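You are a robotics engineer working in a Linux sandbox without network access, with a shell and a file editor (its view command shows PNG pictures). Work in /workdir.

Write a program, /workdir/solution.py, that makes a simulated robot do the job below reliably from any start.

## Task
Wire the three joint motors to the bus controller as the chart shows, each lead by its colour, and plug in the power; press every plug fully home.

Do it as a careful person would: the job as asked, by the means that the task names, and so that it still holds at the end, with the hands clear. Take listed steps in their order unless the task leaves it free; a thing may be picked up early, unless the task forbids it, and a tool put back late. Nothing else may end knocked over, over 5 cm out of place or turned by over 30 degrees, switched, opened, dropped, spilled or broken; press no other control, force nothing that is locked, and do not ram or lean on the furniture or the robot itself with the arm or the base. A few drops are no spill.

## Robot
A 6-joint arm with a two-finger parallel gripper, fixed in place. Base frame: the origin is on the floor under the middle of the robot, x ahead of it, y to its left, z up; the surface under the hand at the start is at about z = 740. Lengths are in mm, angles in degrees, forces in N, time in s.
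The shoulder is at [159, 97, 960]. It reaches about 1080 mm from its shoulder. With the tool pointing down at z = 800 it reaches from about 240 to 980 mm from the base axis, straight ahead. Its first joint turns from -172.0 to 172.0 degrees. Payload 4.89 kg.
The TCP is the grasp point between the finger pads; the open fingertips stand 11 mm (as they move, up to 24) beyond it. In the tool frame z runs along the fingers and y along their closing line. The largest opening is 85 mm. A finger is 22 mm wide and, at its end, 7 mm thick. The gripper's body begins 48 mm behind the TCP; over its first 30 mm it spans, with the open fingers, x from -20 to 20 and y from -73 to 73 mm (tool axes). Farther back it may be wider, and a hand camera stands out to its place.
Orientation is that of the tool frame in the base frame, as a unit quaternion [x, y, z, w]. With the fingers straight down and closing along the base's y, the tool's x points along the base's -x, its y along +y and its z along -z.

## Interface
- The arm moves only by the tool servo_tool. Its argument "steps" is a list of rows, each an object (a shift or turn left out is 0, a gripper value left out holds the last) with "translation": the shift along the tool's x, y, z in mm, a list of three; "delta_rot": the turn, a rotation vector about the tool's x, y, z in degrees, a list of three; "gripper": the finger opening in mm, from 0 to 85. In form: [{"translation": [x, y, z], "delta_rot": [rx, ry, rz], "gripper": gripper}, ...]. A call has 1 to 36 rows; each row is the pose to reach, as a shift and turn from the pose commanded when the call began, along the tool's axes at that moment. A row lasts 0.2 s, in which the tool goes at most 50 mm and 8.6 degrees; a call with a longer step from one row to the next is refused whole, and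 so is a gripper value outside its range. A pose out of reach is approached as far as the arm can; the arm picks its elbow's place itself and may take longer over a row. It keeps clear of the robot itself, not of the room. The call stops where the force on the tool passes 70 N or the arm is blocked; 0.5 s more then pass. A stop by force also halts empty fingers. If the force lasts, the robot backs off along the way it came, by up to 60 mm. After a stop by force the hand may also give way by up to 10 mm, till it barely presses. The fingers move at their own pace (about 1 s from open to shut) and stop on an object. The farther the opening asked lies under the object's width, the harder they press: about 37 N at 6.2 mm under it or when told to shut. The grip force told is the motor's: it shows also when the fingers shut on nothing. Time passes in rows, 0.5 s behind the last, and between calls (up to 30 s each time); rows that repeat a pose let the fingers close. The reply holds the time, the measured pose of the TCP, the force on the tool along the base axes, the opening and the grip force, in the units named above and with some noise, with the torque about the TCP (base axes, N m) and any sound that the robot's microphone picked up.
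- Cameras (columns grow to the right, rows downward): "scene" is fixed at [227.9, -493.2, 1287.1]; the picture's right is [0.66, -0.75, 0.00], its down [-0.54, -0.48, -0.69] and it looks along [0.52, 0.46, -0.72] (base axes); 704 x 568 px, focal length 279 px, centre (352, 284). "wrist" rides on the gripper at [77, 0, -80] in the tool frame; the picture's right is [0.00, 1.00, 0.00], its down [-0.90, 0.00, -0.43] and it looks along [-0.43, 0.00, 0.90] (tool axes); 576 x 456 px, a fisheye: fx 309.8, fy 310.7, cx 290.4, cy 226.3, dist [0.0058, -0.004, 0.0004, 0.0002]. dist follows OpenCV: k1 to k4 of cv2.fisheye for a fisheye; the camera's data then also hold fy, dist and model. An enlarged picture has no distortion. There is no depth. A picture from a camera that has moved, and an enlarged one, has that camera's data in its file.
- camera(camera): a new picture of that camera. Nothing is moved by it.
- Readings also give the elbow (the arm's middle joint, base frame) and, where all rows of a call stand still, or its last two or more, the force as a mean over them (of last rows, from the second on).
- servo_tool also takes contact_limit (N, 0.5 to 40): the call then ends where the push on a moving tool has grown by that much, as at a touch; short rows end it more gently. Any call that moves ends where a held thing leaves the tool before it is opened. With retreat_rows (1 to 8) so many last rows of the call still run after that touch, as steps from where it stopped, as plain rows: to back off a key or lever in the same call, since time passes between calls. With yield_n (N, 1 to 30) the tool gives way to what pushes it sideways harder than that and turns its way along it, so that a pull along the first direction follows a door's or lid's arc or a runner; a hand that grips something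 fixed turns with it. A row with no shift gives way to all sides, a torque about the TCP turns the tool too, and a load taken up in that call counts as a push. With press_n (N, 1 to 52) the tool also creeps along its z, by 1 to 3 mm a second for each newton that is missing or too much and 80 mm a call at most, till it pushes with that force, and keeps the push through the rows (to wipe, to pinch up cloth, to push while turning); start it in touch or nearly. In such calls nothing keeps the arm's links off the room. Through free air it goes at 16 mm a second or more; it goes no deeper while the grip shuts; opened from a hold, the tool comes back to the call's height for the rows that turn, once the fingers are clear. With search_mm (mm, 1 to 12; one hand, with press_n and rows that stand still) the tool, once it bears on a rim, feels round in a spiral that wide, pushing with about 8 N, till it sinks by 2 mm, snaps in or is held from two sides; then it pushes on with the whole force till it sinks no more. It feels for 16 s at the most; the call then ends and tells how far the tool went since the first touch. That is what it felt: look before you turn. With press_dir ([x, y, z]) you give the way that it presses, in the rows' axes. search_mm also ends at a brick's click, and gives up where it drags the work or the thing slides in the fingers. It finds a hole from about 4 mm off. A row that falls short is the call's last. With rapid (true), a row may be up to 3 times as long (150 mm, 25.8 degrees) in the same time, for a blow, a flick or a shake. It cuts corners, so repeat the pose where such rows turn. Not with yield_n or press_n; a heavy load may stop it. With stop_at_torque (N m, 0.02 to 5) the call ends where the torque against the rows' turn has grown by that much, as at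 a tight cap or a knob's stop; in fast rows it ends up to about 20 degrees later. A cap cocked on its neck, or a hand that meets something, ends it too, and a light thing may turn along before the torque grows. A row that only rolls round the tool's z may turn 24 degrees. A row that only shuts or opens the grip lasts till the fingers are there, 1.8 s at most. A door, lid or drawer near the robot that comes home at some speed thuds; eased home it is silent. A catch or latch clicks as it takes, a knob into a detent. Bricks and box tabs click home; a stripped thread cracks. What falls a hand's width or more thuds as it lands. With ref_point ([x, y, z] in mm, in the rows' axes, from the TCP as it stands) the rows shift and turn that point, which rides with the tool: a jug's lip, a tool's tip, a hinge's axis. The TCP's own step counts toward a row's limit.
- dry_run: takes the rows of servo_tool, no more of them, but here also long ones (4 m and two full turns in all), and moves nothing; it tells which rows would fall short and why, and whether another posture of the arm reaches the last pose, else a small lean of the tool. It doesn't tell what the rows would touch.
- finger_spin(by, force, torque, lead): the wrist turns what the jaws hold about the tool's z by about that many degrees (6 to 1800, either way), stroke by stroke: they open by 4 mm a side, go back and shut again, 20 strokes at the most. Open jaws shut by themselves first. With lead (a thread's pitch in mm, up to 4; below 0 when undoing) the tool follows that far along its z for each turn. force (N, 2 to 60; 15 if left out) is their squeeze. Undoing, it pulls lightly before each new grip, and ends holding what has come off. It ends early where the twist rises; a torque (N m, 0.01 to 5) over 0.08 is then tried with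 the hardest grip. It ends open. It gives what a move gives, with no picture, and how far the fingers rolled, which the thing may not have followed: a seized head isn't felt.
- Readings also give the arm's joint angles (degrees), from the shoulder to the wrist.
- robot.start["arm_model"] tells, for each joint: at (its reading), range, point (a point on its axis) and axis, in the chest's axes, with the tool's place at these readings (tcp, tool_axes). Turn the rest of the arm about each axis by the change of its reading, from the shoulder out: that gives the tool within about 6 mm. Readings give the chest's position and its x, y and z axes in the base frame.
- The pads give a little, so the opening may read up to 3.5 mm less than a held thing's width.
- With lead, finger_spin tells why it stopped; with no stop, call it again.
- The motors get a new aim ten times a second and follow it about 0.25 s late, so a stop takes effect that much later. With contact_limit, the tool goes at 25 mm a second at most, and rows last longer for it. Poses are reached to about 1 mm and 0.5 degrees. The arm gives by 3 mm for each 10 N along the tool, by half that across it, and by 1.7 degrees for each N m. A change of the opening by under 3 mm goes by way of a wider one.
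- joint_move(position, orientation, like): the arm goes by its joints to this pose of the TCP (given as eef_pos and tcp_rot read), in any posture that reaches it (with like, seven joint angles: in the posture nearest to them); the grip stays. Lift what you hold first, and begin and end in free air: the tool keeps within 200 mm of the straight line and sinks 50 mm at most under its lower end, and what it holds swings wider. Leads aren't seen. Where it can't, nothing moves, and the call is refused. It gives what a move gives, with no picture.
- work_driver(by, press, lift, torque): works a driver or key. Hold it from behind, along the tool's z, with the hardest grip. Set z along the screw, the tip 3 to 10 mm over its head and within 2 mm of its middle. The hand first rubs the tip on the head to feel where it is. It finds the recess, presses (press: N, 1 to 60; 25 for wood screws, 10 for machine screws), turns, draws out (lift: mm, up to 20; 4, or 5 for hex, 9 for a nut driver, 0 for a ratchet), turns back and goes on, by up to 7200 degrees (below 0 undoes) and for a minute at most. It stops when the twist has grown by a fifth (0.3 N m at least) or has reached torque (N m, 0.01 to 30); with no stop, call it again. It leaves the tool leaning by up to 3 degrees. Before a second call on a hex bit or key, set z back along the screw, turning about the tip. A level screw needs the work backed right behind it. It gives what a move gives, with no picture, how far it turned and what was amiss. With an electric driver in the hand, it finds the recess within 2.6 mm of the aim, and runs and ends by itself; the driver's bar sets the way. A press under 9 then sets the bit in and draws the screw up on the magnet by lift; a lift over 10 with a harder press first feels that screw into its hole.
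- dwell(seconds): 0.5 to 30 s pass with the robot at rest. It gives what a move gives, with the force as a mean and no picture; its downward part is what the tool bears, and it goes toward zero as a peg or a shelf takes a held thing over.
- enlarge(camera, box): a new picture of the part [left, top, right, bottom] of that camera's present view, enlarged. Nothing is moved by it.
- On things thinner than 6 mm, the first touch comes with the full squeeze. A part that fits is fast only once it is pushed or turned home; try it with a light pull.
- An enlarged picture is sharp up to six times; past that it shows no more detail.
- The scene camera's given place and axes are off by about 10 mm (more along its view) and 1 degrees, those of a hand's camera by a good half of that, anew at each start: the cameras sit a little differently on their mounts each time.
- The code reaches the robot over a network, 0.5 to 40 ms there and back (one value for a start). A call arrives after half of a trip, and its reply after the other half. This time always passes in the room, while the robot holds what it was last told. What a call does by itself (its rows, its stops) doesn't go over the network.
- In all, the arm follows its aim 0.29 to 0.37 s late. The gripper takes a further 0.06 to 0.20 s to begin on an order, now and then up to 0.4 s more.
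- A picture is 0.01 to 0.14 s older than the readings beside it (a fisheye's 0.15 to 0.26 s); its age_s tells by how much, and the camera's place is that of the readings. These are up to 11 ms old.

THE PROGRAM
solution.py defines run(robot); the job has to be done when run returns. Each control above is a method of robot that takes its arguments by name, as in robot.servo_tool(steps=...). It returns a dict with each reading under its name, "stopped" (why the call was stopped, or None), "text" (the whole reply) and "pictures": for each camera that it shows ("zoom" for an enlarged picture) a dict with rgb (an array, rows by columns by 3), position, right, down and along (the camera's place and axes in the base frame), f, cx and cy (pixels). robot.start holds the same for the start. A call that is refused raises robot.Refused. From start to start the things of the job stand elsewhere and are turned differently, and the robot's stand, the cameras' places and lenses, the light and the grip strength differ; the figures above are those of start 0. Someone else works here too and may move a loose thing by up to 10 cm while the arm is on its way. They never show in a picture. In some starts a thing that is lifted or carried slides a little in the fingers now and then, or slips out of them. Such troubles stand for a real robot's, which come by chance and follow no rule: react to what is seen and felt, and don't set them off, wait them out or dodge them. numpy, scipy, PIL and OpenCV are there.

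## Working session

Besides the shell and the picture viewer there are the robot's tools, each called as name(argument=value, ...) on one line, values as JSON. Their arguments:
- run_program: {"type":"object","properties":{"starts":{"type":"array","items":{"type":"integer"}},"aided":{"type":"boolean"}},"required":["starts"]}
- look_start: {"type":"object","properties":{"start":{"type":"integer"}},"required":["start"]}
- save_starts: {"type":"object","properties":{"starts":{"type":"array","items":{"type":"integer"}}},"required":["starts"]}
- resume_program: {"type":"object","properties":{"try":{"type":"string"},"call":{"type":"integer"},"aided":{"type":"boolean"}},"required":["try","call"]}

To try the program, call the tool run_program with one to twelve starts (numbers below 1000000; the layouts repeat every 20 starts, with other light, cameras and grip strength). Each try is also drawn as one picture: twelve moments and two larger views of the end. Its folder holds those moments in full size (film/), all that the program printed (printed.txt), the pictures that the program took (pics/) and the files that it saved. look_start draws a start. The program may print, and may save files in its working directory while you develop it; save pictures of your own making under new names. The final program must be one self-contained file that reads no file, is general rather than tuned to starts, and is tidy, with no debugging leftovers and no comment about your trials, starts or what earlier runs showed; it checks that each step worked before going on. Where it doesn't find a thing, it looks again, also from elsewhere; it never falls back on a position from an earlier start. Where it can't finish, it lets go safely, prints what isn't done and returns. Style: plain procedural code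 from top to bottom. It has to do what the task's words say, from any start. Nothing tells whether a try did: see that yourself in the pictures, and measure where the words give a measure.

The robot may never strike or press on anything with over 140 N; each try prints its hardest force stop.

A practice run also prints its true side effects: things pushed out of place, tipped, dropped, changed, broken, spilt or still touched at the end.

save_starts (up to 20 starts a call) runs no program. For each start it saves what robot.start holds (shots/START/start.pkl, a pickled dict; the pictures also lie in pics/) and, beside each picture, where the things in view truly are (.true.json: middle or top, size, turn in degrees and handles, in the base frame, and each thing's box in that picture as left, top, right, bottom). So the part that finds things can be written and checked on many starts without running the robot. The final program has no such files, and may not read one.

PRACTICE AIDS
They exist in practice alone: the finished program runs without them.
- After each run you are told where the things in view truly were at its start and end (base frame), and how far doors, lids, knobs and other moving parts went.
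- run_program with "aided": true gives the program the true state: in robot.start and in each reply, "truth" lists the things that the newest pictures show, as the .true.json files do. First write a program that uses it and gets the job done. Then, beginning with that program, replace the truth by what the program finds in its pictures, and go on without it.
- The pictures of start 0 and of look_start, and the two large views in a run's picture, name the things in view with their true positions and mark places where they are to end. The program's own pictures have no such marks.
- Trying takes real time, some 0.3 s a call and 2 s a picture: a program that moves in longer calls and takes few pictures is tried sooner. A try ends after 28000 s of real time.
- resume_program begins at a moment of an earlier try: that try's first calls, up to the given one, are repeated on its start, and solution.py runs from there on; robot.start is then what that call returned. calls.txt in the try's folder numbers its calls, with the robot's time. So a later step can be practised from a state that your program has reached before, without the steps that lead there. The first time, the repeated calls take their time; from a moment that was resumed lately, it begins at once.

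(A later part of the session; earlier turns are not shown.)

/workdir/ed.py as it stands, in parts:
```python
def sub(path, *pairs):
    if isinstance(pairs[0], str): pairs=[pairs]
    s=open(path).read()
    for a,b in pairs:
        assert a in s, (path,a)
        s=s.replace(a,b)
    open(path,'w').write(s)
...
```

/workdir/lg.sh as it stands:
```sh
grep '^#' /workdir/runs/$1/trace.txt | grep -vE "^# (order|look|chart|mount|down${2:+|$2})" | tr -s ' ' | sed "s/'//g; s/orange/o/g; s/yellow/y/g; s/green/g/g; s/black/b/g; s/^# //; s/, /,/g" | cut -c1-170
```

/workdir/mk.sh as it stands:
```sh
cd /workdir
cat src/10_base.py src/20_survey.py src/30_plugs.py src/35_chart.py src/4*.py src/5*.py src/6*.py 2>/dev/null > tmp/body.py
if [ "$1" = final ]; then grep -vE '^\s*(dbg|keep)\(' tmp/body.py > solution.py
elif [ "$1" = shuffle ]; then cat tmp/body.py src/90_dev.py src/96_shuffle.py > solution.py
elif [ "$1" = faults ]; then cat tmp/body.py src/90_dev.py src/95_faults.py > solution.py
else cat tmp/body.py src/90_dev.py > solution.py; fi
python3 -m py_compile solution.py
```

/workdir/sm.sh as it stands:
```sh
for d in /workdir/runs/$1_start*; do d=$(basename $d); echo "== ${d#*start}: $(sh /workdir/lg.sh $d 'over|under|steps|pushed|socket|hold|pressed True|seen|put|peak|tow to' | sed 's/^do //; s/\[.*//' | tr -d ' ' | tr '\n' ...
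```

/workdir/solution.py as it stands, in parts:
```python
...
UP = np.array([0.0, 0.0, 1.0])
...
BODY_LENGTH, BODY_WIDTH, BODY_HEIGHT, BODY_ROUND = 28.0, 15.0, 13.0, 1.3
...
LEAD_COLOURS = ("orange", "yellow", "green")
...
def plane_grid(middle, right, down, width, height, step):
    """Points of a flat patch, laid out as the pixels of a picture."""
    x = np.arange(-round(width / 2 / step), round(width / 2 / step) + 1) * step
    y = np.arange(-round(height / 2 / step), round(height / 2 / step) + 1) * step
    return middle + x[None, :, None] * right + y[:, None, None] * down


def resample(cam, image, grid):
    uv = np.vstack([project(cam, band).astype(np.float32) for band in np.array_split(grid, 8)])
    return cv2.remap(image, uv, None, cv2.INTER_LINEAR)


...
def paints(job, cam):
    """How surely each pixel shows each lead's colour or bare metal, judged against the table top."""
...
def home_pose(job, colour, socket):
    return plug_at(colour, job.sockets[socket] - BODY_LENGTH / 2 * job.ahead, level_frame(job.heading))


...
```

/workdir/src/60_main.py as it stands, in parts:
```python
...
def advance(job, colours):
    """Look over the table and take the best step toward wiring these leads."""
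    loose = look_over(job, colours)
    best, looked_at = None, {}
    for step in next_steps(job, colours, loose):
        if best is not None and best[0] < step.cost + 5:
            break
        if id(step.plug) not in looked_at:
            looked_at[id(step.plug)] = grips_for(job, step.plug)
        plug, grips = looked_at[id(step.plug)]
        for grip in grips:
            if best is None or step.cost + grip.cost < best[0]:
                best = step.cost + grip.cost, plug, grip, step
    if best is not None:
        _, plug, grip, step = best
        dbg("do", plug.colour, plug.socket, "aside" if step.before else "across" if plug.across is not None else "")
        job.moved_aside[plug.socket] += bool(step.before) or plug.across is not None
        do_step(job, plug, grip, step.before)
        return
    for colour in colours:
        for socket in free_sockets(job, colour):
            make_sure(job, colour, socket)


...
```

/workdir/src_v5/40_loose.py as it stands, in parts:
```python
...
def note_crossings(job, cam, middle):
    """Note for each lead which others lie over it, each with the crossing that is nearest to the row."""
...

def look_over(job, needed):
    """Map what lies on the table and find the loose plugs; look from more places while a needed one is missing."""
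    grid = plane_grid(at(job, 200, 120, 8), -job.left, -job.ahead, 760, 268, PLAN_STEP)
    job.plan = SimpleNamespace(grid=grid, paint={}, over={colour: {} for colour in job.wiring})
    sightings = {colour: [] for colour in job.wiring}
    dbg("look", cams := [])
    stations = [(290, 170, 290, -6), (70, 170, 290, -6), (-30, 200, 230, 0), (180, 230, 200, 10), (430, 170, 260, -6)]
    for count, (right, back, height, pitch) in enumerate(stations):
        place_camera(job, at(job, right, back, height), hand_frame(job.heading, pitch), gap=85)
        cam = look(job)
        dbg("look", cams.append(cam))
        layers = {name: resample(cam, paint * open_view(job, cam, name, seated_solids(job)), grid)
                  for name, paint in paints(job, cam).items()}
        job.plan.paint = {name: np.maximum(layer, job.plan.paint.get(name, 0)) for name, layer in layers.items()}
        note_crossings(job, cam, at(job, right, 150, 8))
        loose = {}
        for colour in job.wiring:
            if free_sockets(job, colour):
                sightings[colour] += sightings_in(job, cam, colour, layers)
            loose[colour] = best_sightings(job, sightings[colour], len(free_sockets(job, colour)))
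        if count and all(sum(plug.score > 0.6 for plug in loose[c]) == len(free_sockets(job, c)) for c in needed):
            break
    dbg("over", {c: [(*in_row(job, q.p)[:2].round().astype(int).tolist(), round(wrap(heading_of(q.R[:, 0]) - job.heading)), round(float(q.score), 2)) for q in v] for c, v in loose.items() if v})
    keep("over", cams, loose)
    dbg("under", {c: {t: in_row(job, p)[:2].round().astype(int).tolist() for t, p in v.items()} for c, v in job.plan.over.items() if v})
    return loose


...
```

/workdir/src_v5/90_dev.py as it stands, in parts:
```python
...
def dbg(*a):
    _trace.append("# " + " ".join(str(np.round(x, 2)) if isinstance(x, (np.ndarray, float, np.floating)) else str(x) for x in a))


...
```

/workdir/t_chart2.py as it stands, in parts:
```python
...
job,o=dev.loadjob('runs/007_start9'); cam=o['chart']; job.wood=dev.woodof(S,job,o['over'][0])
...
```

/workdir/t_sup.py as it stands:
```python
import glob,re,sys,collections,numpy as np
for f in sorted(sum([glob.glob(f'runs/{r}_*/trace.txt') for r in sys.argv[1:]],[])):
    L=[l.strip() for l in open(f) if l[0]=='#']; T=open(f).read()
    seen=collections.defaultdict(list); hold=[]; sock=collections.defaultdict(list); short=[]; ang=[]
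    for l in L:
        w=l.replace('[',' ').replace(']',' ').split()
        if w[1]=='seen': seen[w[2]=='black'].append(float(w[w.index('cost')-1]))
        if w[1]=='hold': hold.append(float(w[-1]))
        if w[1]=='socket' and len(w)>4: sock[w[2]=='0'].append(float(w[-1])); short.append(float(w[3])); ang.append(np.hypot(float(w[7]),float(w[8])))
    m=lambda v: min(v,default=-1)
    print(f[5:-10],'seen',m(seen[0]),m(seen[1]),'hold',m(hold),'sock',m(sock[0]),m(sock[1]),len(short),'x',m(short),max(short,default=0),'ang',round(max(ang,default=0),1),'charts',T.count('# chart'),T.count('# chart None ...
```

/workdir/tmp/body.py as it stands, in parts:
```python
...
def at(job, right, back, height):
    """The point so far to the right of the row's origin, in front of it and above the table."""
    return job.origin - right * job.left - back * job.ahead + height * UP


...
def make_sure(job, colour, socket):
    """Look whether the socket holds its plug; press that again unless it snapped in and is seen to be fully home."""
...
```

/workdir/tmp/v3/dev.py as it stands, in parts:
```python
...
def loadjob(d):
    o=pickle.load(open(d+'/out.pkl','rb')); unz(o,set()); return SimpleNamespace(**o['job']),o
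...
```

```bash
cd /workdir && cat show.py | head -60; sh lg.sh 030_start452 'under|pushed|socket|hold|peak' | sed -n '1,60p'; sh lg.sh 030_start452 'over|under|steps|pushed|socket|hold|pressed True|peak' | tail -25
```

```text
import sys, solution as S, dev, numpy as np, cv2, glob
from solution import *
d=sys.argv[1]; a,b=int(sys.argv[2]),int(sys.argv[3])
job,o=dev.loadjob('runs/'+d)
T=open('runs/'+d+'/trace.txt').read().split('\n')
L=[l for l in o['log'] if l[1]=='over'][a:b]
ims=[]
for k,l in enumerate(L):
    grid=plane_grid(at(job,160,115,8),-job.left,-job.ahead,580,300,1.0)
    cams=l[2] if isinstance(l[2],list) else [l[2]]
    if len(cams)>1:
        A,B=[resample(c,c.rgb,grid) for c in cams[:2]]
        if in_row(job,cams[0].p)[0]<in_row(job,cams[1].p)[0]: A,B=B,A
        im=B.copy(); im[:,310:]=A[:,310:]
    else: im=resample(cams[0],cams[0].rgb,grid)
    im=np.clip(im[:,:,::-1]*1.35,0,255).astype(np.uint8).copy()
    n=[t for t in T[:l[0]] if t[0]!='#'][-1].split()[0]
    cv2.putText(im,f'{a+k} c{n}',(500,290),0,0.5,(255,255,255),1); ims.append(im)
while len(ims)%3: ims.append(ims[0]*0)
cv2.imwrite('tmp/a.png',np.vstack([np.hstack(ims[i:i+3]) for i in range(0,len(ims),3)]))
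over {o: [(16,44,-30,1.04),(90,88,-30,1.08)],y: [(142,86,0,1.07),(228,72,15,1.01)],g: [(268,140,0,1.12),(354,140,0,1.07)],b: [(-42,84,0,0.94)]}
steps [(yL aside,17),(oR aside,21),(oR aside,21),(yL aside,25),(yL aside,27)]
seen y [140.86 85.45 6.47] head 8.1 up [-0. -0.04 1. ] 0.96 cost 0.0 23 [-2. -0. -3.97]
do y 2 aside
INJECTED slide call 36
slid by [4.82 0. 3.58] 6.71
put at [138. 66. 6.5] -0.0
FAILED
over {o: [(16,44,-30,1.04),(90,88,-30,1.07)],y: [(138,70,0,1.06),(228,72,0,1.03)],g: [(268,140,0,1.11),(354,140,0,1.08)],b: [(-42,84,0,0.95)]}
steps [(oR,4),(oL,19),(oR aside,21),(oR aside,21),(oL,35)]
seen o [90.37 88.71 6.39] head -30.24 up [ 0.01 -0.01 1. ] 0.89 cost 0.0 23 [-2. 0. -3.89]
do o 4 
INJECTED half call 74
over {o: [(38,44,30,1.03)],y: [(138,72,0,1.06),(228,72,0,1.03)],g: [(268,140,0,1.12),(354,140,0,1.08)],b: [(-42,84,0,0.93)]}
steps [(oL,3),(oL,30),(yR,58),(yL,58),(yL aside,61)]
seen o [36.54 44.21 7.04] head 34.18 up [0.01 0.02 1. ] 0.85 cost 0.0 23 [-2. 0. -4.01]
do o 1 
INJECTED slide call 87
slid by [3.3 0. 4.63] 0.93
pressed True [ 1.76 -0.19 -0.99]
over {y: [(138,70,0,1.06),(228,72,0,1.04)],g: [(268,140,0,1.11),(354,140,0,1.08)],b: [(-42,84,0,0.94)]}
steps [(yR,3),(yL,3),(yL aside,31),(gL,78),(gR,178)]
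seen y [227.7 73.15 6.38] head 6.45 up [-0. 0. 1.] 0.97 cost 8.0 23 [-2. 0. -3.88]
seen y [137.99 71.34 6.88] head 1.74 up [-0.01 0.02 1. ] 0.99 cost 21.41 23 [ 1. 1.5 -1.01]
do y 5 
INJECTED slide call 129
slid by [ 0.14 -0. 1.79] -1.84
INJECTED half call 145
over {y: [(132,68,15,1.04)],g: [(268,140,0,1.12),(354,140,0,1.08)],b: [(-42,84,0,0.94)]}
steps [(yL,2),(yL aside,86),(gL,107),(gR,207)]
seen y [133.1 68.76 6.79] head 12.22 up [-0.02 -0.03 1. ] 0.95 cost 13.81 23 [ 1. 1.5 -4.02]
do y 2 
tow [148.93 134.28 0.7 ] 13.5
tow to [128. 68. 6.5]
over {y: [(124,66,0,0.95)],g: [(268,140,0,1.12),(354,140,0,1.09)],b: [(-42,84,0,0.94)]}
steps [(yL,2),(yL aside,86),(gL,107),(gR,207)]
seen y [124.19 67.57 6.71] head -2.14 up [-0.01 -0.02 1. ] 0.78 cost 37.45 23 [-5. 0. -3.96]
do y 2 
tow [128.76 147.38 0.7 ] 20.31
tow to [106. 56. 6.5]
over {y: [(100,54,0,1.05)],g: [(268,140,0,1.11),(354,140,0,1.08)],b: [(-42,84,0,0.95)]}
steps [(yL,2),(gL,32),(gR,132)]
seen y [100.61 55.7 6.48] head -1.35 up [-0. 0.01 1. ] 0.91 cost 65.78 23 [-11. 1.5 -0.96]
seen g [267.2 139.37 6.22] head 0.2 up [-0.01 -0.02 1. ] 0.79 cost 0.0 23 [-2. -0. -3.72]
do g 3 
pressed True [ 1.36 0.25 -0.28]
over {y: [(100,56,0,1.06)],g: [(316,126,-75,1.06)],b: [(-42,84,0,0.95)]}
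steps [(gR,30),(yL,55)]
seen g [314.08 124.66 6.49] head -68.72 up [-0. 0.01 1. ] 0.84 cost 0.0 23 [-2. -0. -3.99]
do g 6 
pressed True [ 1.2 -0.31 0.02]
over {y: [(100,54,0,1.06)],b: [(-42,82,0,0.9)]}
steps [(yL,0)]
seen y [100.47 55.75 6.39] head -1.37 up [0. 0. 1.] 0.87 cost 63.53 23 [-11. 1.5 -0.89]
do y 2 
tow [103.64 141.18 0.7 ] 58.97
FAILED
over {y: [(100,54,0,1.05)],b: [(-42,84,0,0.95)]}
steps [(yL,0)]
seen y [100.43 55.89 6.88] head -1.33 up [-0. 0.01 1. ] 0.92 cost 65.77 23 [-11. 1.5 -0.97]
tow [98.57 95.86 0.7 ] 143.6
FAILED
seen y [100.16 55.45 6.65] head -2.83 up [-0.01 -0.03 1. ] 0.91 cost 120.44 20 [-11. -0. -0.94]
do y 2 
seen y [218.49 45.19 6.62] head -17.04 up [-0. 0.02 1. ] 0.98 cost 8.0 23 [-2. -0. -4.]
do y 5 aside
put at [240. 56. 6.5] 0.0
seen o [129.99 32.18 6.7 ] head -11.28 up [-0.02 -0.01 1. ] 0.58 cost 481.45 23 [-11. -1.5 -0.75]
do o 4 
tow [119.56 84.49 0.7 ] 36.07
tow to [ 60. 106. 6.5]
seen o [ 89.81 100.85 7.5 ] head -23.95 up [-0.06 -0.03 1. ] 0.79 cost 44.1 23 [-10.98 1.5 -3.29]
do o 4 
tow [ 69.92 142.19 0.7 ] 18.07
tow to [ 56. 104. 6.5]
seen o [88.83 88.69 7.54] head -17.54 up [-0.07 -0.03 1. ] 0.78 cost 44.45 23 [ 1. -0. -4.07]
do o 4 
tow [ 73.82 132.39 0.7 ] 24.08
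tow to [180. 56. 6.5]
seen o [201.14 75.06 8.14] head -57.45 up [-0.11 -0.01 0.99] 0.95 cost 9.87 23 [-7.95 -0. -3.12]
do o 4 
seen y [239.86 51.23 6.71] head -27.12 up [-0. 0.01 1. ] 0.99 cost 2.25 23 [-2. -1.5 -1. ]
do y 5 
seen b [-42.7 83.93 6.06] head 0.32 up [-0.02 -0. 1. ] 0.63 cost 0.0 23 [-2. 0. -3.56]
do b 0 
```

```bash
cd /workdir && python3 show.py 030_start452 0 12; ls runs/030_start452
```

```text
calls.txt
film
film.png
out.pkl
pics
printed.txt
solution.py
trace.txt
```

View /workdir/tmp/a.png

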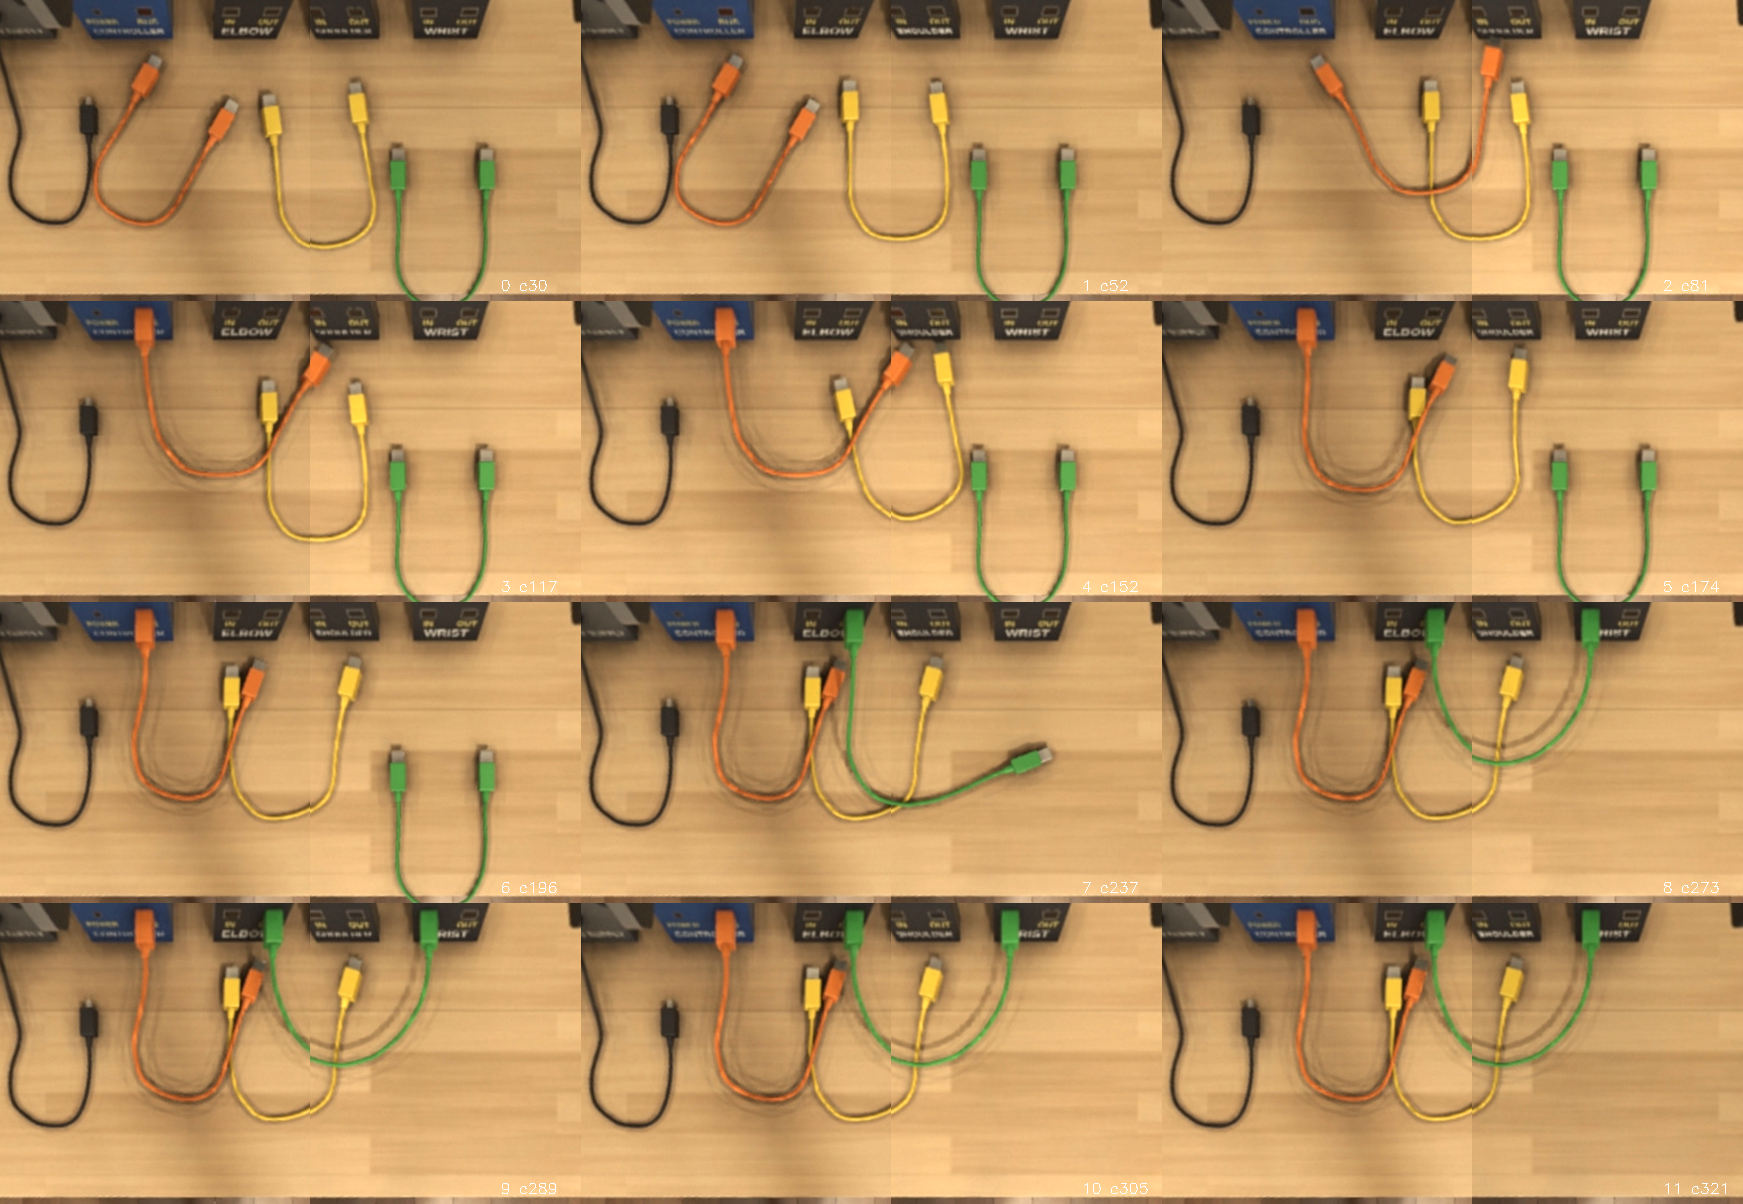

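```bash
cd /workdir && cat dev.py | head -40; cat > t_seat.py <<'EOF'
import sys, solution as S, dev, numpy as np, cv2, glob
from solution import *
vals=[]
for d in sorted(glob.glob('runs/02[6-9]_*')+glob.glob('runs/030_*')):
    try: job,o=dev.loadjob(d)
    except Exception as e: print(d,e); continue
    L=[l for l in o['log'] if l[1]=='over'][:14]
    hi,lo=[],[]
    for l in L:
        for cam in l[2]:
            for colour in LEAD_COLOURS:
                for socket in job.wiring[colour]:
                    top=home_pose(job,colour,socket).p+BODY_HEIGHT/2*UP
                    if abs((top-cam.p)@job.left)<115:
                        v=resample(cam,paints(job,cam)[colour],plane_grid(top,job.ahead,job.left,20,10,1.0)).mean()
                        vals.append(v); (hi if v>0.4 else lo).append(v)
    print(d[5:], 'min hi %.2f'%min(hi,default=9),'max lo %.2f'%max(lo,default=0), end=' | ')
print(np.histogram(vals,np.arange(0,1.05,0.1))[0])
EOF
python3 t_seat.py
```

```text
import json,glob,pickle,cv2,numpy as np
def loadpic(path):
    d=json.load(open(path.replace('.png','.json'))); d['rgb']=cv2.imread(path)[:,:,::-1]; return d
from types import SimpleNamespace
def unz(o,seen):
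    if id(o) in seen: return
    seen.add(id(o))
    if isinstance(o,SimpleNamespace):
        if isinstance(getattr(o,'rgb',None),bytes): o.rgb=cv2.imdecode(np.frombuffer(o.rgb,np.uint8),1)
        for v in vars(o).values(): unz(v,seen)
    elif isinstance(o,(list,tuple)):
        for v in o: unz(v,seen)
    elif isinstance(o,dict):
        for v in o.values(): unz(v,seen)
def loadjob(d):
    o=pickle.load(open(d+'/out.pkl','rb')); unz(o,set()); return SimpleNamespace(**o['job']),o
def draw_fit(S,cam,plug,e=None,size=None):
    im=cam.rgb[:,:,::-1].copy()
    pts,_,_,_=S.outline(cam,plug)
    for u,v in S.project(cam,plug.p+pts@plug.R.T): cv2.circle(im,(int(u*16),int(v*16)),20,(255,0,255),-1,cv2.LINE_AA,4)
    if e is not None:
        for (u,v),w in zip(e.pixels,e.sure):
            if w>0.3: cv2.circle(im,(int(u*16),int(v*16)),16,(255,255,0),-1,cv2.LINE_AA,4)
    im=im[::-1,::-1]
    return cv2.resize(im,(size,size),interpolation=cv2.INTER_AREA) if size else im
def woodof(S,job,cam):
    return np.median(S.resample(cam,cam.rgb,S.plane_grid(S.at(job,200,160,0),-job.left,-job.ahead,400,200,2)).reshape(-1,3),0)
026_start210 min hi 1.00 max lo 0.00 | 026_start221 min hi 0.99 max lo 0.00 | 026_start224 min hi 0.92 max lo 0.00 | 026_start225 min hi 1.00 max lo 0.00 | 026_start229 min hi 0.99 max lo 0.00 | 026_start236 min hi 0.96 max lo 0.00 | 026_start241 min hi 0.95 max lo 0.00 | 026_start249 min hi 1.00 max lo 0.00 | 026_start256 min hi 0.99 max lo 0.01 | 026_start276 min hi 0.99 max lo 0.00 | 027_start304 min hi 0.99 max lo 0.00 | 027_start321 min hi 0.98 max lo 0.24 | 027_start330 min hi 1.00 max lo 0.00 | 027_start337 min hi 0.98 max lo 0.00 | 027_start343 min hi 0.99 max lo 0.00 | 027_start344 min hi 0.97 max lo 0.00 | 027_start360 min hi 1.00 max lo 0.25 | 027_start365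 min hi 1.00 max lo 0.00 | 027_start367 min hi 0.99 max lo 0.00 | 027_start386 min hi 0.99 max lo 0.00 | 028_start402 min hi 0.99 max lo 0.00 | 028_start406 min hi 1.00 max lo 0.38 | 028_start408 min hi 0.98 max lo 0.00 | 028_start412 min hi 0.80 max lo 0.00 | 028_start413 min hi 0.99 max lo 0.00 | 028_start415 min hi 0.98 max lo 0.19 | 028_start417 min hi 0.99 max lo 0.00 | 028_start419 min hi 0.99 max lo 0.00 | 029_start422 min hi 0.99 max lo 0.00 | 029_start426 min hi 1.00 max lo 0.13 | 029_start428 min hi 0.87 max lo 0.00 | 029_start431 min hi 0.91 max lo 0.00 | 029_start432 min hi 0.64 max lo 0.00 | 029_start433 min hi 0.50 max lo 0.35 | 029_start434 min hi 1.00 max lo 0.00 | 029_start435 min hi 0.83 max lo 0.00 | 029_start438 min hi 0.87 max lo 0.01 | 030_start442 min hi 0.94 max lo 0.28 | 030_start448 min hi 0.99 max lo 0.00 | 030_start451 min hi 0.44 max lo 0.35 | 030_start452 min hi 0.98 max lo 0.00 | 030_start453 min hi 0.89 max lo 0.01 | 030_start454 min hi 0.72 max lo 0.01 | 030_start455 min hi 0.89 max lo 0.00 | 030_start458 min hi 0.41 max lo 0.33 | 030_start459 min hi 0.98 max lo 0.03 | [1519   10    7    8    4    1    1    6    9 1045]
```

```bash
cd /workdir && cat > tmp/e.py <<'EOF'
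from ed import *
sub("src/40_loose.py",
("""def look_over(job, needed):
""",
"""def note_doubts(job, cam):
    \"\"\"Note the sockets below the camera that should hold a plug but do not show its colour.\"\"\"
    for socket, colour in job.seated.items():
        top = home_pose(job, colour, socket).p + BODY_HEIGHT / 2 * UP
        patch = resample(cam, paints(job, cam)[colour], plane_grid(top, job.ahead, job.left, 20, 10, 1.0))
        if abs((top - cam.p) @ job.left) < 115 and patch.mean() < 0.7:
            job.plan.doubts.add(socket)


def look_over(job, needed):
"""),
("paint={}, over={colour: {} for colour in job.wiring})", "paint={}, over={colour: {} for colour in job.wiring}, doubts=set())"),
("""        note_crossings(job, cam, at(job, right, 150, 8))
""",
"""        note_crossings(job, cam, at(job, right, 150, 8))
        note_doubts(job, cam)
"""))
sub("src/60_main.py",
('''    """Look over the table and take the best step toward wiring these leads."""
    loose = look_over(job, colours)
''',
'''    """Look over the table, see that the plugs put in so far still sit there, and take the best next step."""
    loose = look_over(job, colours)
    for socket in job.plan.doubts:
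        dbg("doubt", socket)
        make_sure(job, job.seated[socket], socket)
    if not job.plan.doubts.issubset(job.seated):
        return
'''))
EOF
PYTHONPATH=. python3 tmp/e.py && sh mk.sh && python3 t_sup.py 030 | tail -12; sh mk.sh faults
```

```text
030_start442 seen 0.89 0.72 hold 0.0 sock 0.93 0.88 15 x -4.79 0.72 ang 1.1 charts 2 0 looks 2.0 survey 9
030_start448 seen 0.93 -1 hold 0.29 sock -1 -1 0 x -1 0 ang 0 charts 2 0 looks 2.0 survey 9
030_start451 seen 0.78 0.53 hold 0.0 sock 0.85 0.83 14 x -4.57 0.66 ang 1.5 charts 2 0 looks 2.0 survey 9
030_start452 seen 0.58 0.63 hold 0.9 sock 0.85 0.72 17 x -0.19 0.79 ang 2.0 charts 2 0 looks 2.0 survey 9
030_start453 seen 0.87 0.72 hold 0.09 sock 0.93 0.91 15 x -5.34 0.61 ang 2.3 charts 2 0 looks 2.0 survey 9
030_start454 seen 0.85 0.73 hold 0.85 sock 0.88 0.84 18 x 0.16 0.78 ang 2.0 charts 2 0 looks 2.0 survey 9
030_start455 seen 0.92 0.69 hold 1.0 sock 0.89 0.88 14 x -4.58 0.17 ang 3.1 charts 2 0 looks 2.0 survey 9
030_start458 seen 0.88 0.57 hold 0.93 sock 0.82 0.72 21 x -5.41 1.07 ang 4.0 charts 2 0 looks 2.0 survey 9
030_start459 seen 0.86 0.61 hold 0.65 sock 0.78 0.86 13 x -0.16 0.62 ang 2.2 charts 2 0 looks 2.0 survey 9
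```

run_program(starts=[448,452,461,463,465,467,470,476], aided=true)

```text
start 448: the program ran to its end; ended at 694 s after 466 calls; force stops 0; side effects: none; picture: runs/031_start448/film.png
truly, at the start (base frame, mm): orange lead middle [526.0, -359.0, 743.0]; orange plug middle [622.0, -378.0, 746.0], turned -127.0 degrees; orange plug middle [569.0, -448.0, 746.0], turned -127.0 degrees; yellow lead middle [443.0, -467.0, 743.0]; yellow plug middle [540.0, -484.0, 746.0], turned -126.0 degrees; yellow plug middle [488.0, -555.0, 746.0], turned -126.0 degrees; green lead middle [301.0, -496.0, 742.0]; green plug middle [399.0, -508.0, 746.0], turned -123.0 degrees; green plug middle [351.0, -582.0, 746.0], turned -123.0 degrees; power lead middle [694.0, -289.0, 749.0]; black plug middle [697.0, -352.0, 746.0], turned -141.0 degrees
truly, at the end (base frame, mm): orange lead middle [559.0, -458.0, 772.0]; orange plug middle [676.0, -451.0, 782.0], turned -135.0 degrees; orange plug middle [552.0, -576.0, 782.0], turned -135.0 degrees; yellow lead middle [516.0, -494.0, 768.0]; yellow plug middle [623.0, -505.0, 782.0], turned -135.0 degrees; yellow plug middle [527.0, -601.0, 782.0], turned -135.0 degrees; green lead middle [482.0, -532.0, 774.0]; green plug middle [597.0, -531.0, 782.0], turned -135.0 degrees; green plug middle [481.0, -647.0, 782.0], turned -135.0 degrees; power lead middle [679.0, -338.0, 760.0]; black plug middle [705.0, -420.0, 782.0], turned -135.0 degrees; wiring chart middle [833.0, -719.0, 873.0], turned -129.0 degrees
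Done: every plug is home.

start 452: the program ran to its end; ended at 717 s after 457 calls; force stops 0; side effects: none; picture: runs/031_start452/film.png
truly, at the start (base frame, mm): orange lead middle [558.0, -387.0, 743.0]; orange plug middle [623.0, -461.0, 746.0], turned -165.0 degrees; orange plug middle [538.0, -483.0, 746.0], turned -165.0 degrees; yellow lead middle [409.0, -503.0, 743.0]; yellow plug middle [506.0, -520.0, 746.0], turned -127.0 degrees; yellow plug middle [453.0, -591.0, 746.0], turned -127.0 degrees; green lead middle [285.0, -540.0, 743.0]; green plug middle [378.0, -572.0, 746.0], turned -135.0 degrees; green plug middle [316.0, -634.0, 746.0], turned -135.0 degrees; power lead middle [646.0, -329.0, 749.0]; black plug middle [635.0, -391.0, 746.0], turned -135.0 degrees
truly, at the end (base frame, mm): orange lead middle [523.0, -494.0, 772.0]; orange plug middle [641.0, -487.0, 782.0], turned -134.0 degrees; orange plug middle [517.0, -611.0, 782.0], turned -135.0 degrees; yellow lead middle [480.0, -530.0, 768.0]; yellow plug middle [587.0, -541.0, 782.0], turned -135.0 degrees; yellow plug middle [491.0, -636.0, 782.0], turned -135.0 degrees; green lead middle [447.0, -567.0, 773.0]; green plug middle [562.0, -566.0, 782.0], turned -135.0 degrees; green plug middle [446.0, -682.0, 782.0], turned -135.0 degrees; power lead middle [645.0, -370.0, 762.0]; black plug middle [670.0, -456.0, 782.0], turned -135.0 degrees
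Done: every plug is home.

start 461: the program ran to its end; ended at 862 s after 546 calls; force stops 0; side effects: none; picture: runs/031_start461/film.png
truly, at the start (base frame, mm): orange lead middle [399.0, -334.0, 743.0]; orange plug middle [499.0, -335.0, 746.0], turned -118.0 degrees; orange plug middle [454.0, -417.0, 746.0], turned -118.0 degrees; yellow lead middle [386.0, -323.0, 744.0]; yellow plug middle [470.0, -380.0, 746.0], turned -148.0 degrees; yellow plug middle [395.0, -413.0, 746.0], turned -142.0 degrees; green lead middle [214.0, -527.0, 743.0]; green plug middle [312.0, -533.0, 746.0], turned -120.0 degrees; green plug middle [267.0, -609.0, 746.0], turned -120.0 degrees; power lead middle [538.0, -229.0, 749.0]; black plug middle [529.0, -297.0, 746.0], turned -137.0 degrees
truly, at the end (base frame, mm): orange lead middle [418.0, -387.0, 774.0]; orange plug middle [535.0, -380.0, 782.0], turned -135.0 degrees; orange plug middle [411.0, -505.0, 782.0], turned -136.0 degrees; yellow lead middle [374.0, -423.0, 770.0]; yellow plug middle [481.0, -434.0, 782.0], turned -135.0 degrees; yellow plug middle [385.0, -530.0, 782.0], turned -135.0 degrees; green lead middle [341.0, -462.0, 770.0]; green plug middle [456.0, -460.0, 782.0], turned -135.0 degrees; green plug middle [340.0, -576.0, 782.0], turned -135.0 degrees; power lead middle [539.0, -265.0, 761.0]; black plug middle [564.0, -350.0, 782.0], turned -135.0 degrees; wiring chart middle [577.0, -706.0, 873.0], turned -154.0 degrees
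Done: every plug is home.

start 463: the program ran to its end; ended at 1070 s after 689 calls; force stops 0; side effects: none; picture: runs/031_start463/film.png
truly, at the start (base frame, mm): orange lead middle [604.0, -347.0, 743.0]; orange plug middle [697.0, -377.0, 746.0], turned -135.0 degrees; orange plug middle [635.0, -440.0, 746.0], turned -135.0 degrees; yellow lead middle [444.0, -365.0, 742.0]; yellow plug middle [518.0, -429.0, 746.0], turned -157.0 degrees; yellow plug middle [437.0, -463.0, 746.0], turned -157.0 degrees; green lead middle [271.0, -528.0, 742.0]; green plug middle [369.0, -540.0, 746.0], turned -123.0 degrees; green plug middle [320.0, -613.0, 746.0], turned -123.0 degrees; power lead middle [657.0, -335.0, 753.0]; black plug middle [657.0, -416.0, 746.0], turned -141.0 degrees
truly, at the end (base frame, mm): orange lead middle [524.0, -494.0, 772.0]; orange plug middle [641.0, -487.0, 782.0], turned -135.0 degrees; orange plug middle [517.0, -611.0, 782.0], turned -135.0 degrees; yellow lead middle [481.0, -530.0, 765.0]; yellow plug middle [587.0, -541.0, 782.0], turned -135.0 degrees; yellow plug middle [491.0, -637.0, 782.0], turned -135.0 degrees; green lead middle [451.0, -566.0, 767.0]; green plug middle [562.0, -566.0, 782.0], turned -135.0 degrees; green plug middle [446.0, -682.0, 782.0], turned -135.0 degrees; power lead middle [649.0, -364.0, 762.0]; black plug middle [670.0, -456.0, 782.0], turned -135.0 degrees; wiring chart middle [722.0, -789.0, 873.0], turned -129.0 degrees
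Done: every plug is home.

start 465: the program ran to its end; ended at 716 s after 456 calls; force stops 0; side effects: none; picture: runs/031_start465/film.png
truly, at the start (base frame, mm): orange lead middle [440.0, -272.0, 743.0]; orange plug middle [536.0, -293.0, 746.0], turned -129.0 degrees; orange plug middle [481.0, -361.0, 746.0], turned -129.0 degrees; yellow lead middle [404.0, -207.0, 744.0]; yellow plug middle [461.0, -288.0, 747.0], turned -171.0 degrees; yellow plug middle [374.0, -300.0, 746.0], turned -171.0 degrees; green lead middle [305.0, -428.0, 743.0]; green plug middle [398.0, -395.0, 746.0], turned -97.0 degrees; green plug middle [388.0, -482.0, 746.0], turned -97.0 degrees; power lead middle [577.0, -185.0, 749.0]; black plug middle [560.0, -250.0, 746.0], turned -142.0 degrees
truly, at the end (base frame, mm): orange lead middle [452.0, -353.0, 774.0]; orange plug middle [570.0, -345.0, 782.0], turned -135.0 degrees; orange plug middle [446.0, -470.0, 782.0], turned -135.0 degrees; yellow lead middle [410.0, -390.0, 764.0]; yellow plug middle [517.0, -399.0, 781.0], turned -135.0 degrees; yellow plug middle [421.0, -495.0, 782.0], turned -135.0 degrees; green lead middle [377.0, -427.0, 768.0]; green plug middle [491.0, -424.0, 782.0], turned -135.0 degrees; green plug middle [375.0, -540.0, 782.0], turned -135.0 degrees; power lead middle [574.0, -229.0, 761.0]; black plug middle [599.0, -314.0, 782.0], turned -135.0 degrees; wiring chart middle [665.0, -676.0, 873.0], turned -143.0 degrees
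Done: every plug is home.

start 467: the program ran to its end; ended at 590 s after 378 calls; force stops 0; side effects: none; picture: runs/031_start467/film.png
truly, at the start (base frame, mm): orange lead middle [494.0, -314.0, 743.0]; orange plug middle [592.0, -305.0, 746.0], turned -112.0 degrees; orange plug middle [560.0, -387.0, 746.0], turned -112.0 degrees; yellow lead middle [348.0, -473.0, 743.0]; yellow plug middle [445.0, -459.0, 746.0], turned -108.0 degrees; yellow plug middle [418.0, -543.0, 746.0], turned -108.0 degrees; green lead middle [257.0, -605.0, 743.0]; green plug middle [354.0, -593.0, 746.0], turned -109.0 degrees; green plug middle [325.0, -676.0, 746.0], turned -109.0 degrees; power lead middle [625.0, -298.0, 755.0]; black plug middle [647.0, -362.0, 746.0], turned -138.0 degrees
truly, at the end (base frame, mm): orange lead middle [488.0, -459.0, 771.0]; orange plug middle [606.0, -451.0, 782.0], turned -135.0 degrees; orange plug middle [481.0, -576.0, 782.0], turned -135.0 degrees; yellow lead middle [445.0, -494.0, 768.0]; yellow plug middle [552.0, -505.0, 782.0], turned -135.0 degrees; yellow plug middle [456.0, -601.0, 782.0], turned -135.0 degrees; green lead middle [412.0, -532.0, 773.0]; green plug middle [527.0, -531.0, 782.0], turned -135.0 degrees; green plug middle [411.0, -646.0, 782.0], turned -135.0 degrees; power lead middle [607.0, -337.0, 765.0]; black plug middle [634.0, -420.0, 782.0], turned -135.0 degrees; wiring chart middle [706.0, -767.0, 873.0], turned -147.0 degrees
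Done: every plug is home.

start 470: the program ran to its end; ended at 787 s after 499 calls; force stops 0; side effects: none; picture: runs/031_start470/film.png
truly, at the start (base frame, mm): orange lead middle [589.0, -277.0, 743.0]; orange plug middle [684.0, -300.0, 746.0], turned -130.0 degrees; orange plug middle [627.0, -368.0, 746.0], turned -130.0 degrees; yellow lead middle [517.0, -262.0, 744.0]; yellow plug middle [614.0, -284.0, 747.0], turned -128.0 degrees; yellow plug middle [557.0, -352.0, 746.0], turned -129.0 degrees; green lead middle [416.0, -356.0, 743.0]; green plug middle [503.0, -402.0, 746.0], turned -145.0 degrees; green plug middle [431.0, -454.0, 746.0], turned -145.0 degrees; power lead middle [721.0, -190.0, 749.0]; black plug middle [720.0, -254.0, 746.0], turned -139.0 degrees
truly, at the end (base frame, mm): orange lead middle [594.0, -352.0, 773.0]; orange plug middle [712.0, -345.0, 782.0], turned -135.0 degrees; orange plug middle [587.0, -470.0, 782.0], turned -135.0 degrees; yellow lead middle [551.0, -388.0, 769.0]; yellow plug middle [658.0, -399.0, 782.0], turned -134.0 degrees; yellow plug middle [562.0, -495.0, 782.0], turned -135.0 degrees; green lead middle [518.0, -426.0, 769.0]; green plug middle [633.0, -424.0, 782.0], turned -135.0 degrees; green plug middle [517.0, -540.0, 782.0], turned -135.0 degrees; power lead middle [714.0, -232.0, 761.0]; black plug middle [740.0, -314.0, 782.0], turned -135.0 degrees; wiring chart middle [828.0, -660.0, 873.0], turned -152.0 degrees
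Done: every plug is home.

start 476: the program ran to its end; ended at 639 s after 409 calls; force stops 0; side effects: none; picture: runs/031_start476/film.png
truly, at the start (base frame, mm): orange lead middle [469.0, -413.0, 744.0]; orange plug middle [565.0, -393.0, 746.0], turned -105.0 degrees; orange plug middle [543.0, -478.0, 746.0], turned -105.0 degrees; yellow lead middle [423.0, -461.0, 743.0]; yellow plug middle [508.0, -506.0, 747.0], turned -147.0 degrees; yellow plug middle [436.0, -561.0, 746.0], turned -146.0 degrees; green lead middle [318.0, -630.0, 743.0]; green plug middle [415.0, -645.0, 746.0], turned -125.0 degrees; green plug middle [364.0, -717.0, 746.0], turned -125.0 degrees; power lead middle [648.0, -338.0, 749.0]; black plug middle [648.0, -409.0, 746.0], turned -143.0 degrees
truly, at the end (base frame, mm): orange lead middle [524.0, -494.0, 772.0]; orange plug middle [641.0, -487.0, 782.0], turned -135.0 degrees; orange plug middle [517.0, -611.0, 782.0], turned -135.0 degrees; yellow lead middle [481.0, -529.0, 767.0]; yellow plug middle [588.0, -540.0, 782.0], turned -135.0 degrees; yellow plug middle [491.0, -637.0, 781.0], turned -135.0 degrees; green lead middle [447.0, -567.0, 773.0]; green plug middle [562.0, -566.0, 782.0], turned -135.0 degrees; green plug middle [446.0, -682.0, 782.0], turned -135.0 degrees; power lead middle [643.0, -374.0, 761.0]; black plug middle [670.0, -456.0, 782.0], turned -135.0 degrees; wiring chart middle [783.0, -779.0, 873.0], turned -144.0 degrees
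Done: every plug is home.
```

```bash
cd /workdir; rm -rf src_v6; cp -r src src_v6; sh sm.sh 031; sh mk.sh; python3 t_sup.py 031; sh mk.sh final; wc -l solution.py; awk 'length>120' solution.py | wc -l; grep -nE 'dbg|keep\(|truth|open\(|pickle' solution.py; python3 -m pyflakes solution.py 2>&1 | head
```

```text
== 448: y2aside o4 INJECTEDslidecall57 slidby o1 y5 INJECTEDdropcall136 y5 INJECTEDslidecall158 slidby INJECTEDdropcall167 y5 y2 INJECTEDhalfcall253 g3 g6 b0 
== 452: y2aside INJECTEDslidecall36 slidby FAILED o4 INJECTEDhalfcall74 doubt4 o1 INJECTEDslidecall103 slidby o4 INJECTEDslidecall139 slidby INJECTEDhalfcall156 y5 y2 g3 g6 b0 
== 461: o4aside y2across g3 g6 INJECTEDslidecall114 slidby o4aside y5 INJECTEDslidecall175 slidby INJECTEDhalfcall199 y2 o4 INJECTEDdropcall262 o4 INJECTEDdropcall300 o4 o1 pressedFalse b0 
== 463: y2 INJECTEDhalfcall53 y5 INJECTEDhalfcall82 g3 g6 INJECTEDsidecall142 g6 INJECTEDsidecall170 g6 o4 INJECTEDsidecall234 doubt2 o4 tow doubt2 o4 doubt2 pressedFalse doubt4 b0aside doubt4 o1 pressedFalse doubt4 b0 
== 465: g6 g3 o4aside y5 INJECTEDdropcall137 y2 y5 INJECTEDslidecall194 slidby o4 doubt4 o1 INJECTEDsidecall278 doubt4 o1 doubt4 b0 
== 467: y5 y2 o4 o1 INJECTEDhalfcall166 g3 g6 b0 
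== 470: g3aside o4aside y5 INJECTEDslidecall78 slidby INJECTEDdropcall87 y2 INJECTEDslidecall109 slidby y5 INJECTEDslidecall146 slidby INJECTEDsidecall152 y5 g6 g3 o4 doubt4 o1 doubt4 b0 pressedFalse 
== 476: y2across o4aside y2 INJECTEDslidecall78 slidby y5 o4 INJECTEDslidecall156 slidby o1 g3 g6 b0 
031_start448 seen 0.85 0.7 hold 0.26 sock 0.91 0.67 14 x -4.57 0.64 ang 1.2 charts 2 0 looks 2.0 survey 9
031_start452 seen 0.81 0.56 hold 0.97 sock 0.87 0.71 14 x -6.81 0.93 ang 13.6 charts 2 0 looks 2.0 survey 9
031_start461 seen 0.7 0.56 hold 0.4 sock 0.84 0.8 15 x -4.57 0.82 ang 2.3 charts 2 0 looks 2.0 survey 9
031_start463 seen 0.85 0.53 hold 0.88 sock 0.84 0.68 30 x -9.4 0.85 ang 21.6 charts 2 0 looks 2.0 survey 9
031_start465 seen 0.94 0.81 hold 0.4 sock 0.92 0.85 16 x 0.16 0.91 ang 1.8 charts 2 0 looks 2.0 survey 9
031_start467 seen 0.85 0.68 hold 0.98 sock 0.87 0.83 14 x -4.54 0.69 ang 3.6 charts 2 0 looks 2.0 survey 9
031_start470 seen 0.8 0.66 hold 0.0 sock 0.85 0.67 16 x -0.01 0.69 ang 2.6 charts 2 0 looks 2.0 survey 9
031_start476 seen 0.91 0.65 hold 0.99 sock 0.85 0.53 13 x 0.04 0.82 ang 1.6 charts 2 0 looks 2.0 survey 9
1396 solution.py
0
python3.13: No module named pyflakes
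```

```bash
cd /workdir && sh mk.sh; for s in 463 465 470; do echo == $s; sh lg.sh 031_start$s 'over|under|steps|pushed|hold|peak|seen|put|tow to' | sed -n '/doubt/,$p' | cut -c1-100 | head -60; done; python3 show.py 031_start463 5 14
```

```text
== 463
doubt 2
socket 2 [-9.2 -6.49 -6. ] [ -0.97 -14.24 15.26] 0.94
socket 2 [-9.4 -6.5 -5.82] [ -1.53 -14.45 15.16] 0.92
socket 2 [-8.99 -6.46 -6.74] [ -2.34 -14.41 15.12] 0.92
socket 2 [-9.21 -6.41 -6.36] [ -2.1 -14.57 15.1 ] 0.94
do o 4 
tow [-10.47 102.76 0.7 ] 20.48
doubt 2
socket 2 [-9.25 -6.31 -6.14] [ -2.32 -14.58 15.06] 0.92
socket 2 [-8.93 -6.38 -6.54] [ -1.8 -14.82 15.26] 0.93
socket 2 [-9.14 -6.44 -6.58] [ -1.54 -14.92 15.3 ] 0.94
socket 2 [-8.94 -6.35 -6.79] [ -1.4 -14.99 15.3 ] 0.93
do o 4 
pressed True [ 0.84 0.04 -0.51]
doubt 2
socket 2 [-9.06 -6.29 -6.54] [ -0.11 -14.96 15.49] 0.93
socket 2 [-9.13 -6.27 -6.39] [ -2.62 -15.44 15.1 ] 0.93
pressed False [-2.58 0.12 0.59]
socket 2 [-2.59 -0.09 0.11] [-0.75 0.38 0.42] 0.99
pressed True [ 0.31 -0.09 -0.08]
socket 2 [ 0.59 -0.24 -0.16] [-2.12 0.02 0.08] 0.94
doubt 4
socket 4 [ 0.13 -0.12 -0.02] [-1.36 1. 0.01] 0.95
do b 0 aside
doubt 4
socket 4 [ 0.41 -0.14 -0.01] [-1.01 0.37 -0.14] 0.94
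do o 1 
pressed True [0.51 0.29 0.44]
socket 1 [ 0.11 0.06 -0.26] [1.2 0.45 0.18] 0.85
socket 2 [ 0.28 -0.27 0.33] [-3.3 -0.01 0.03] 0.84
socket 3 [ 0.1 -0.82 -0.78] [-1.61 -1.83 2.67] 0.92
pressed False [1.07 0.47 0.49]
socket 3 [ 0.63 0.05 -0.27] [-0.88 0.15 -0.28] 0.99
socket 4 [ 0.18 -0.14 0.02] [-1.1 0.52 -0.09] 0.94
socket 5 [-4.86 0.73 0. ] [ 0.17 0.06 -2.19] 0.97
pressed True [0.51 0.17 0.3 ]
socket 5 [ 0.33 -0.02 -0.04] [-0.48 -0.42 -0.02] 0.95
socket 6 [ 0.25 -0.2 0.1 ] [-0.26 1.69 0.04] 0.92
doubt 4
socket 4 [ 0.28 -0.07 -0.07] [ 0.1 0.53 -0.01] 0.96
do b 0 
pressed True [ 1.3 -0.06 -0.61]
socket 0 [ 0.85 -0.02 0.3 ] [-0.38 -0.92 -0.14] 0.68
socket 1 [ 0.41 -0.25 -0.69] [-2.8 -0.14 0.01] 0.84
socket 2 [ 0.46 -0.26 0.37] [-0.96 -0.04 -0.02] 0.94
socket 3 [0.37 0.16 0.04] [ 1.46 1.04 -0.03] 0.87
socket 4 [ 0.2 -0.09 -0.24] [-0.44 0.01 -0.11] 0.93
socket 5 [ 0.4 -0.1 -0.39] [-0.85 -0.4 -0.05] 0.95
socket 6 [ 0.56 -0.08 -0.39] [0.48 1.72 0.04] 0.96
== 465
doubt 4
socket 4 [ 0.52 -0.18 -0.15] [-0.83 0.28 0.04] 0.96
do o 1 
INJECTED side call 278
socket 1
doubt 4
socket 4 [ 0.62 -0.03 -0.19] [-1.16 0.12 0.1 ] 0.97
do o 1 
pressed True [ 1.68 0.08 -0.2 ]
socket 1 [0.37 0.04 0.17] [-1.13 0.23 0.01] 0.97
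socket 2 [ 0.46 0.24 -0.57] [-0.17 -1.55 0.04] 0.97
socket 3 [ 0.47 -0.04 0.17] [-0.57 1.03 0.26] 0.92
socket 4 [ 0.27 -0.13 0.15] [-0.24 0.17 0.02] 0.94
socket 5 [0.31 0.35 0.43] [ 1.88 1.8 -0.18] 0.96
socket 6 [0.37 0.06 0.02] [-0.58 0.88 -0.1 ] 0.97
doubt 4
socket 4 [ 0.66 -0.16 -0.08] [-0.52 0.04 0.03] 0.94
do b 0 
pressed True [ 1.08 -0.21 -0.21]
socket 0 [ 0.91 -0.1 -0.49] [-0.23 0.45 0.07] 0.85
socket 1 [0.24 0.04 0.35] [-0.97 0.13 -0.04] 0.96
socket 2 [ 0.23 0.3 -0.39] [ 1.61 -1.42 0.08] 0.96
socket 3 [0.42 0.08 0.35] [0.4 0.76 0.01] 0.92
socket 4 [0.35 0.04 0.03] [0.62 0.29 0.06] 0.95
socket 5 [0.16 0.39 0.82] [-1.64 1.4 -0.25] 0.96
socket 6 [ 0.39 0. -0.04] [ 1.52 0.74 -0.1 ] 0.99
== 470
doubt 4
socket 4 [ 0.49 -0.07 0.24] [2.32 0.15 0.23] 0.94
do o 1 
pressed True [0.76 0.18 0.24]
socket 1 [0.23 0.25 0.23] [-0.95 0.09 0.15] 0.89
socket 2 [-0.01 -0.04 -0.53] [-1.45 -1.14 0.78] 0.94
socket 3 [0.51 0.1 0.02] [-0.07 0.19 -0.23] 0.9
socket 4 [ 0.47 -0.14 -0.03] [ 0.37 -0.05 0.11] 0.92
socket 5 [ 0.23 -0.32 0.17] [-0.17 0.17 -0.06] 0.93
socket 6 [0.37 0.15 0.51] [-0.89 2.52 -0.35] 0.9
doubt 4
socket 4 [0.42 0.03 0.04] [1.22 0.08 0.16] 0.94
do b 0 
pressed True [ 1.22 0.26 -0.23]
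socket 0 [0.69 0.06 0.13] [-0.47 0.37 0.28] 0.67
socket 1 [0.26 0.18 0.53] [-2.01 -0.08 -0.05] 0.85
socket 2 [ 0.11 0.03 -0.43] [-0.45 -1.33 0.75] 0.94
socket 3 [0.45 0.12 0.18] [ 0.12 0.25 -0.18] 0.89
socket 4 [ 0.31 -0.15 0.26] [0.06 0.19 0.17] 0.92
socket 5 [ 0.4 -0.18 -0.12] [-0.49 -0.13 -0.13] 0.92
socket 6 [ 0.64 -0.11 0.14] [-1.11 2.6 -0.35] 0.88
pressed False [ 1.35 0.01 -0.57]
socket 6 [ 0.44 -0.15 -0.35] [-0.71 -0.46 0.33] 0.87
```

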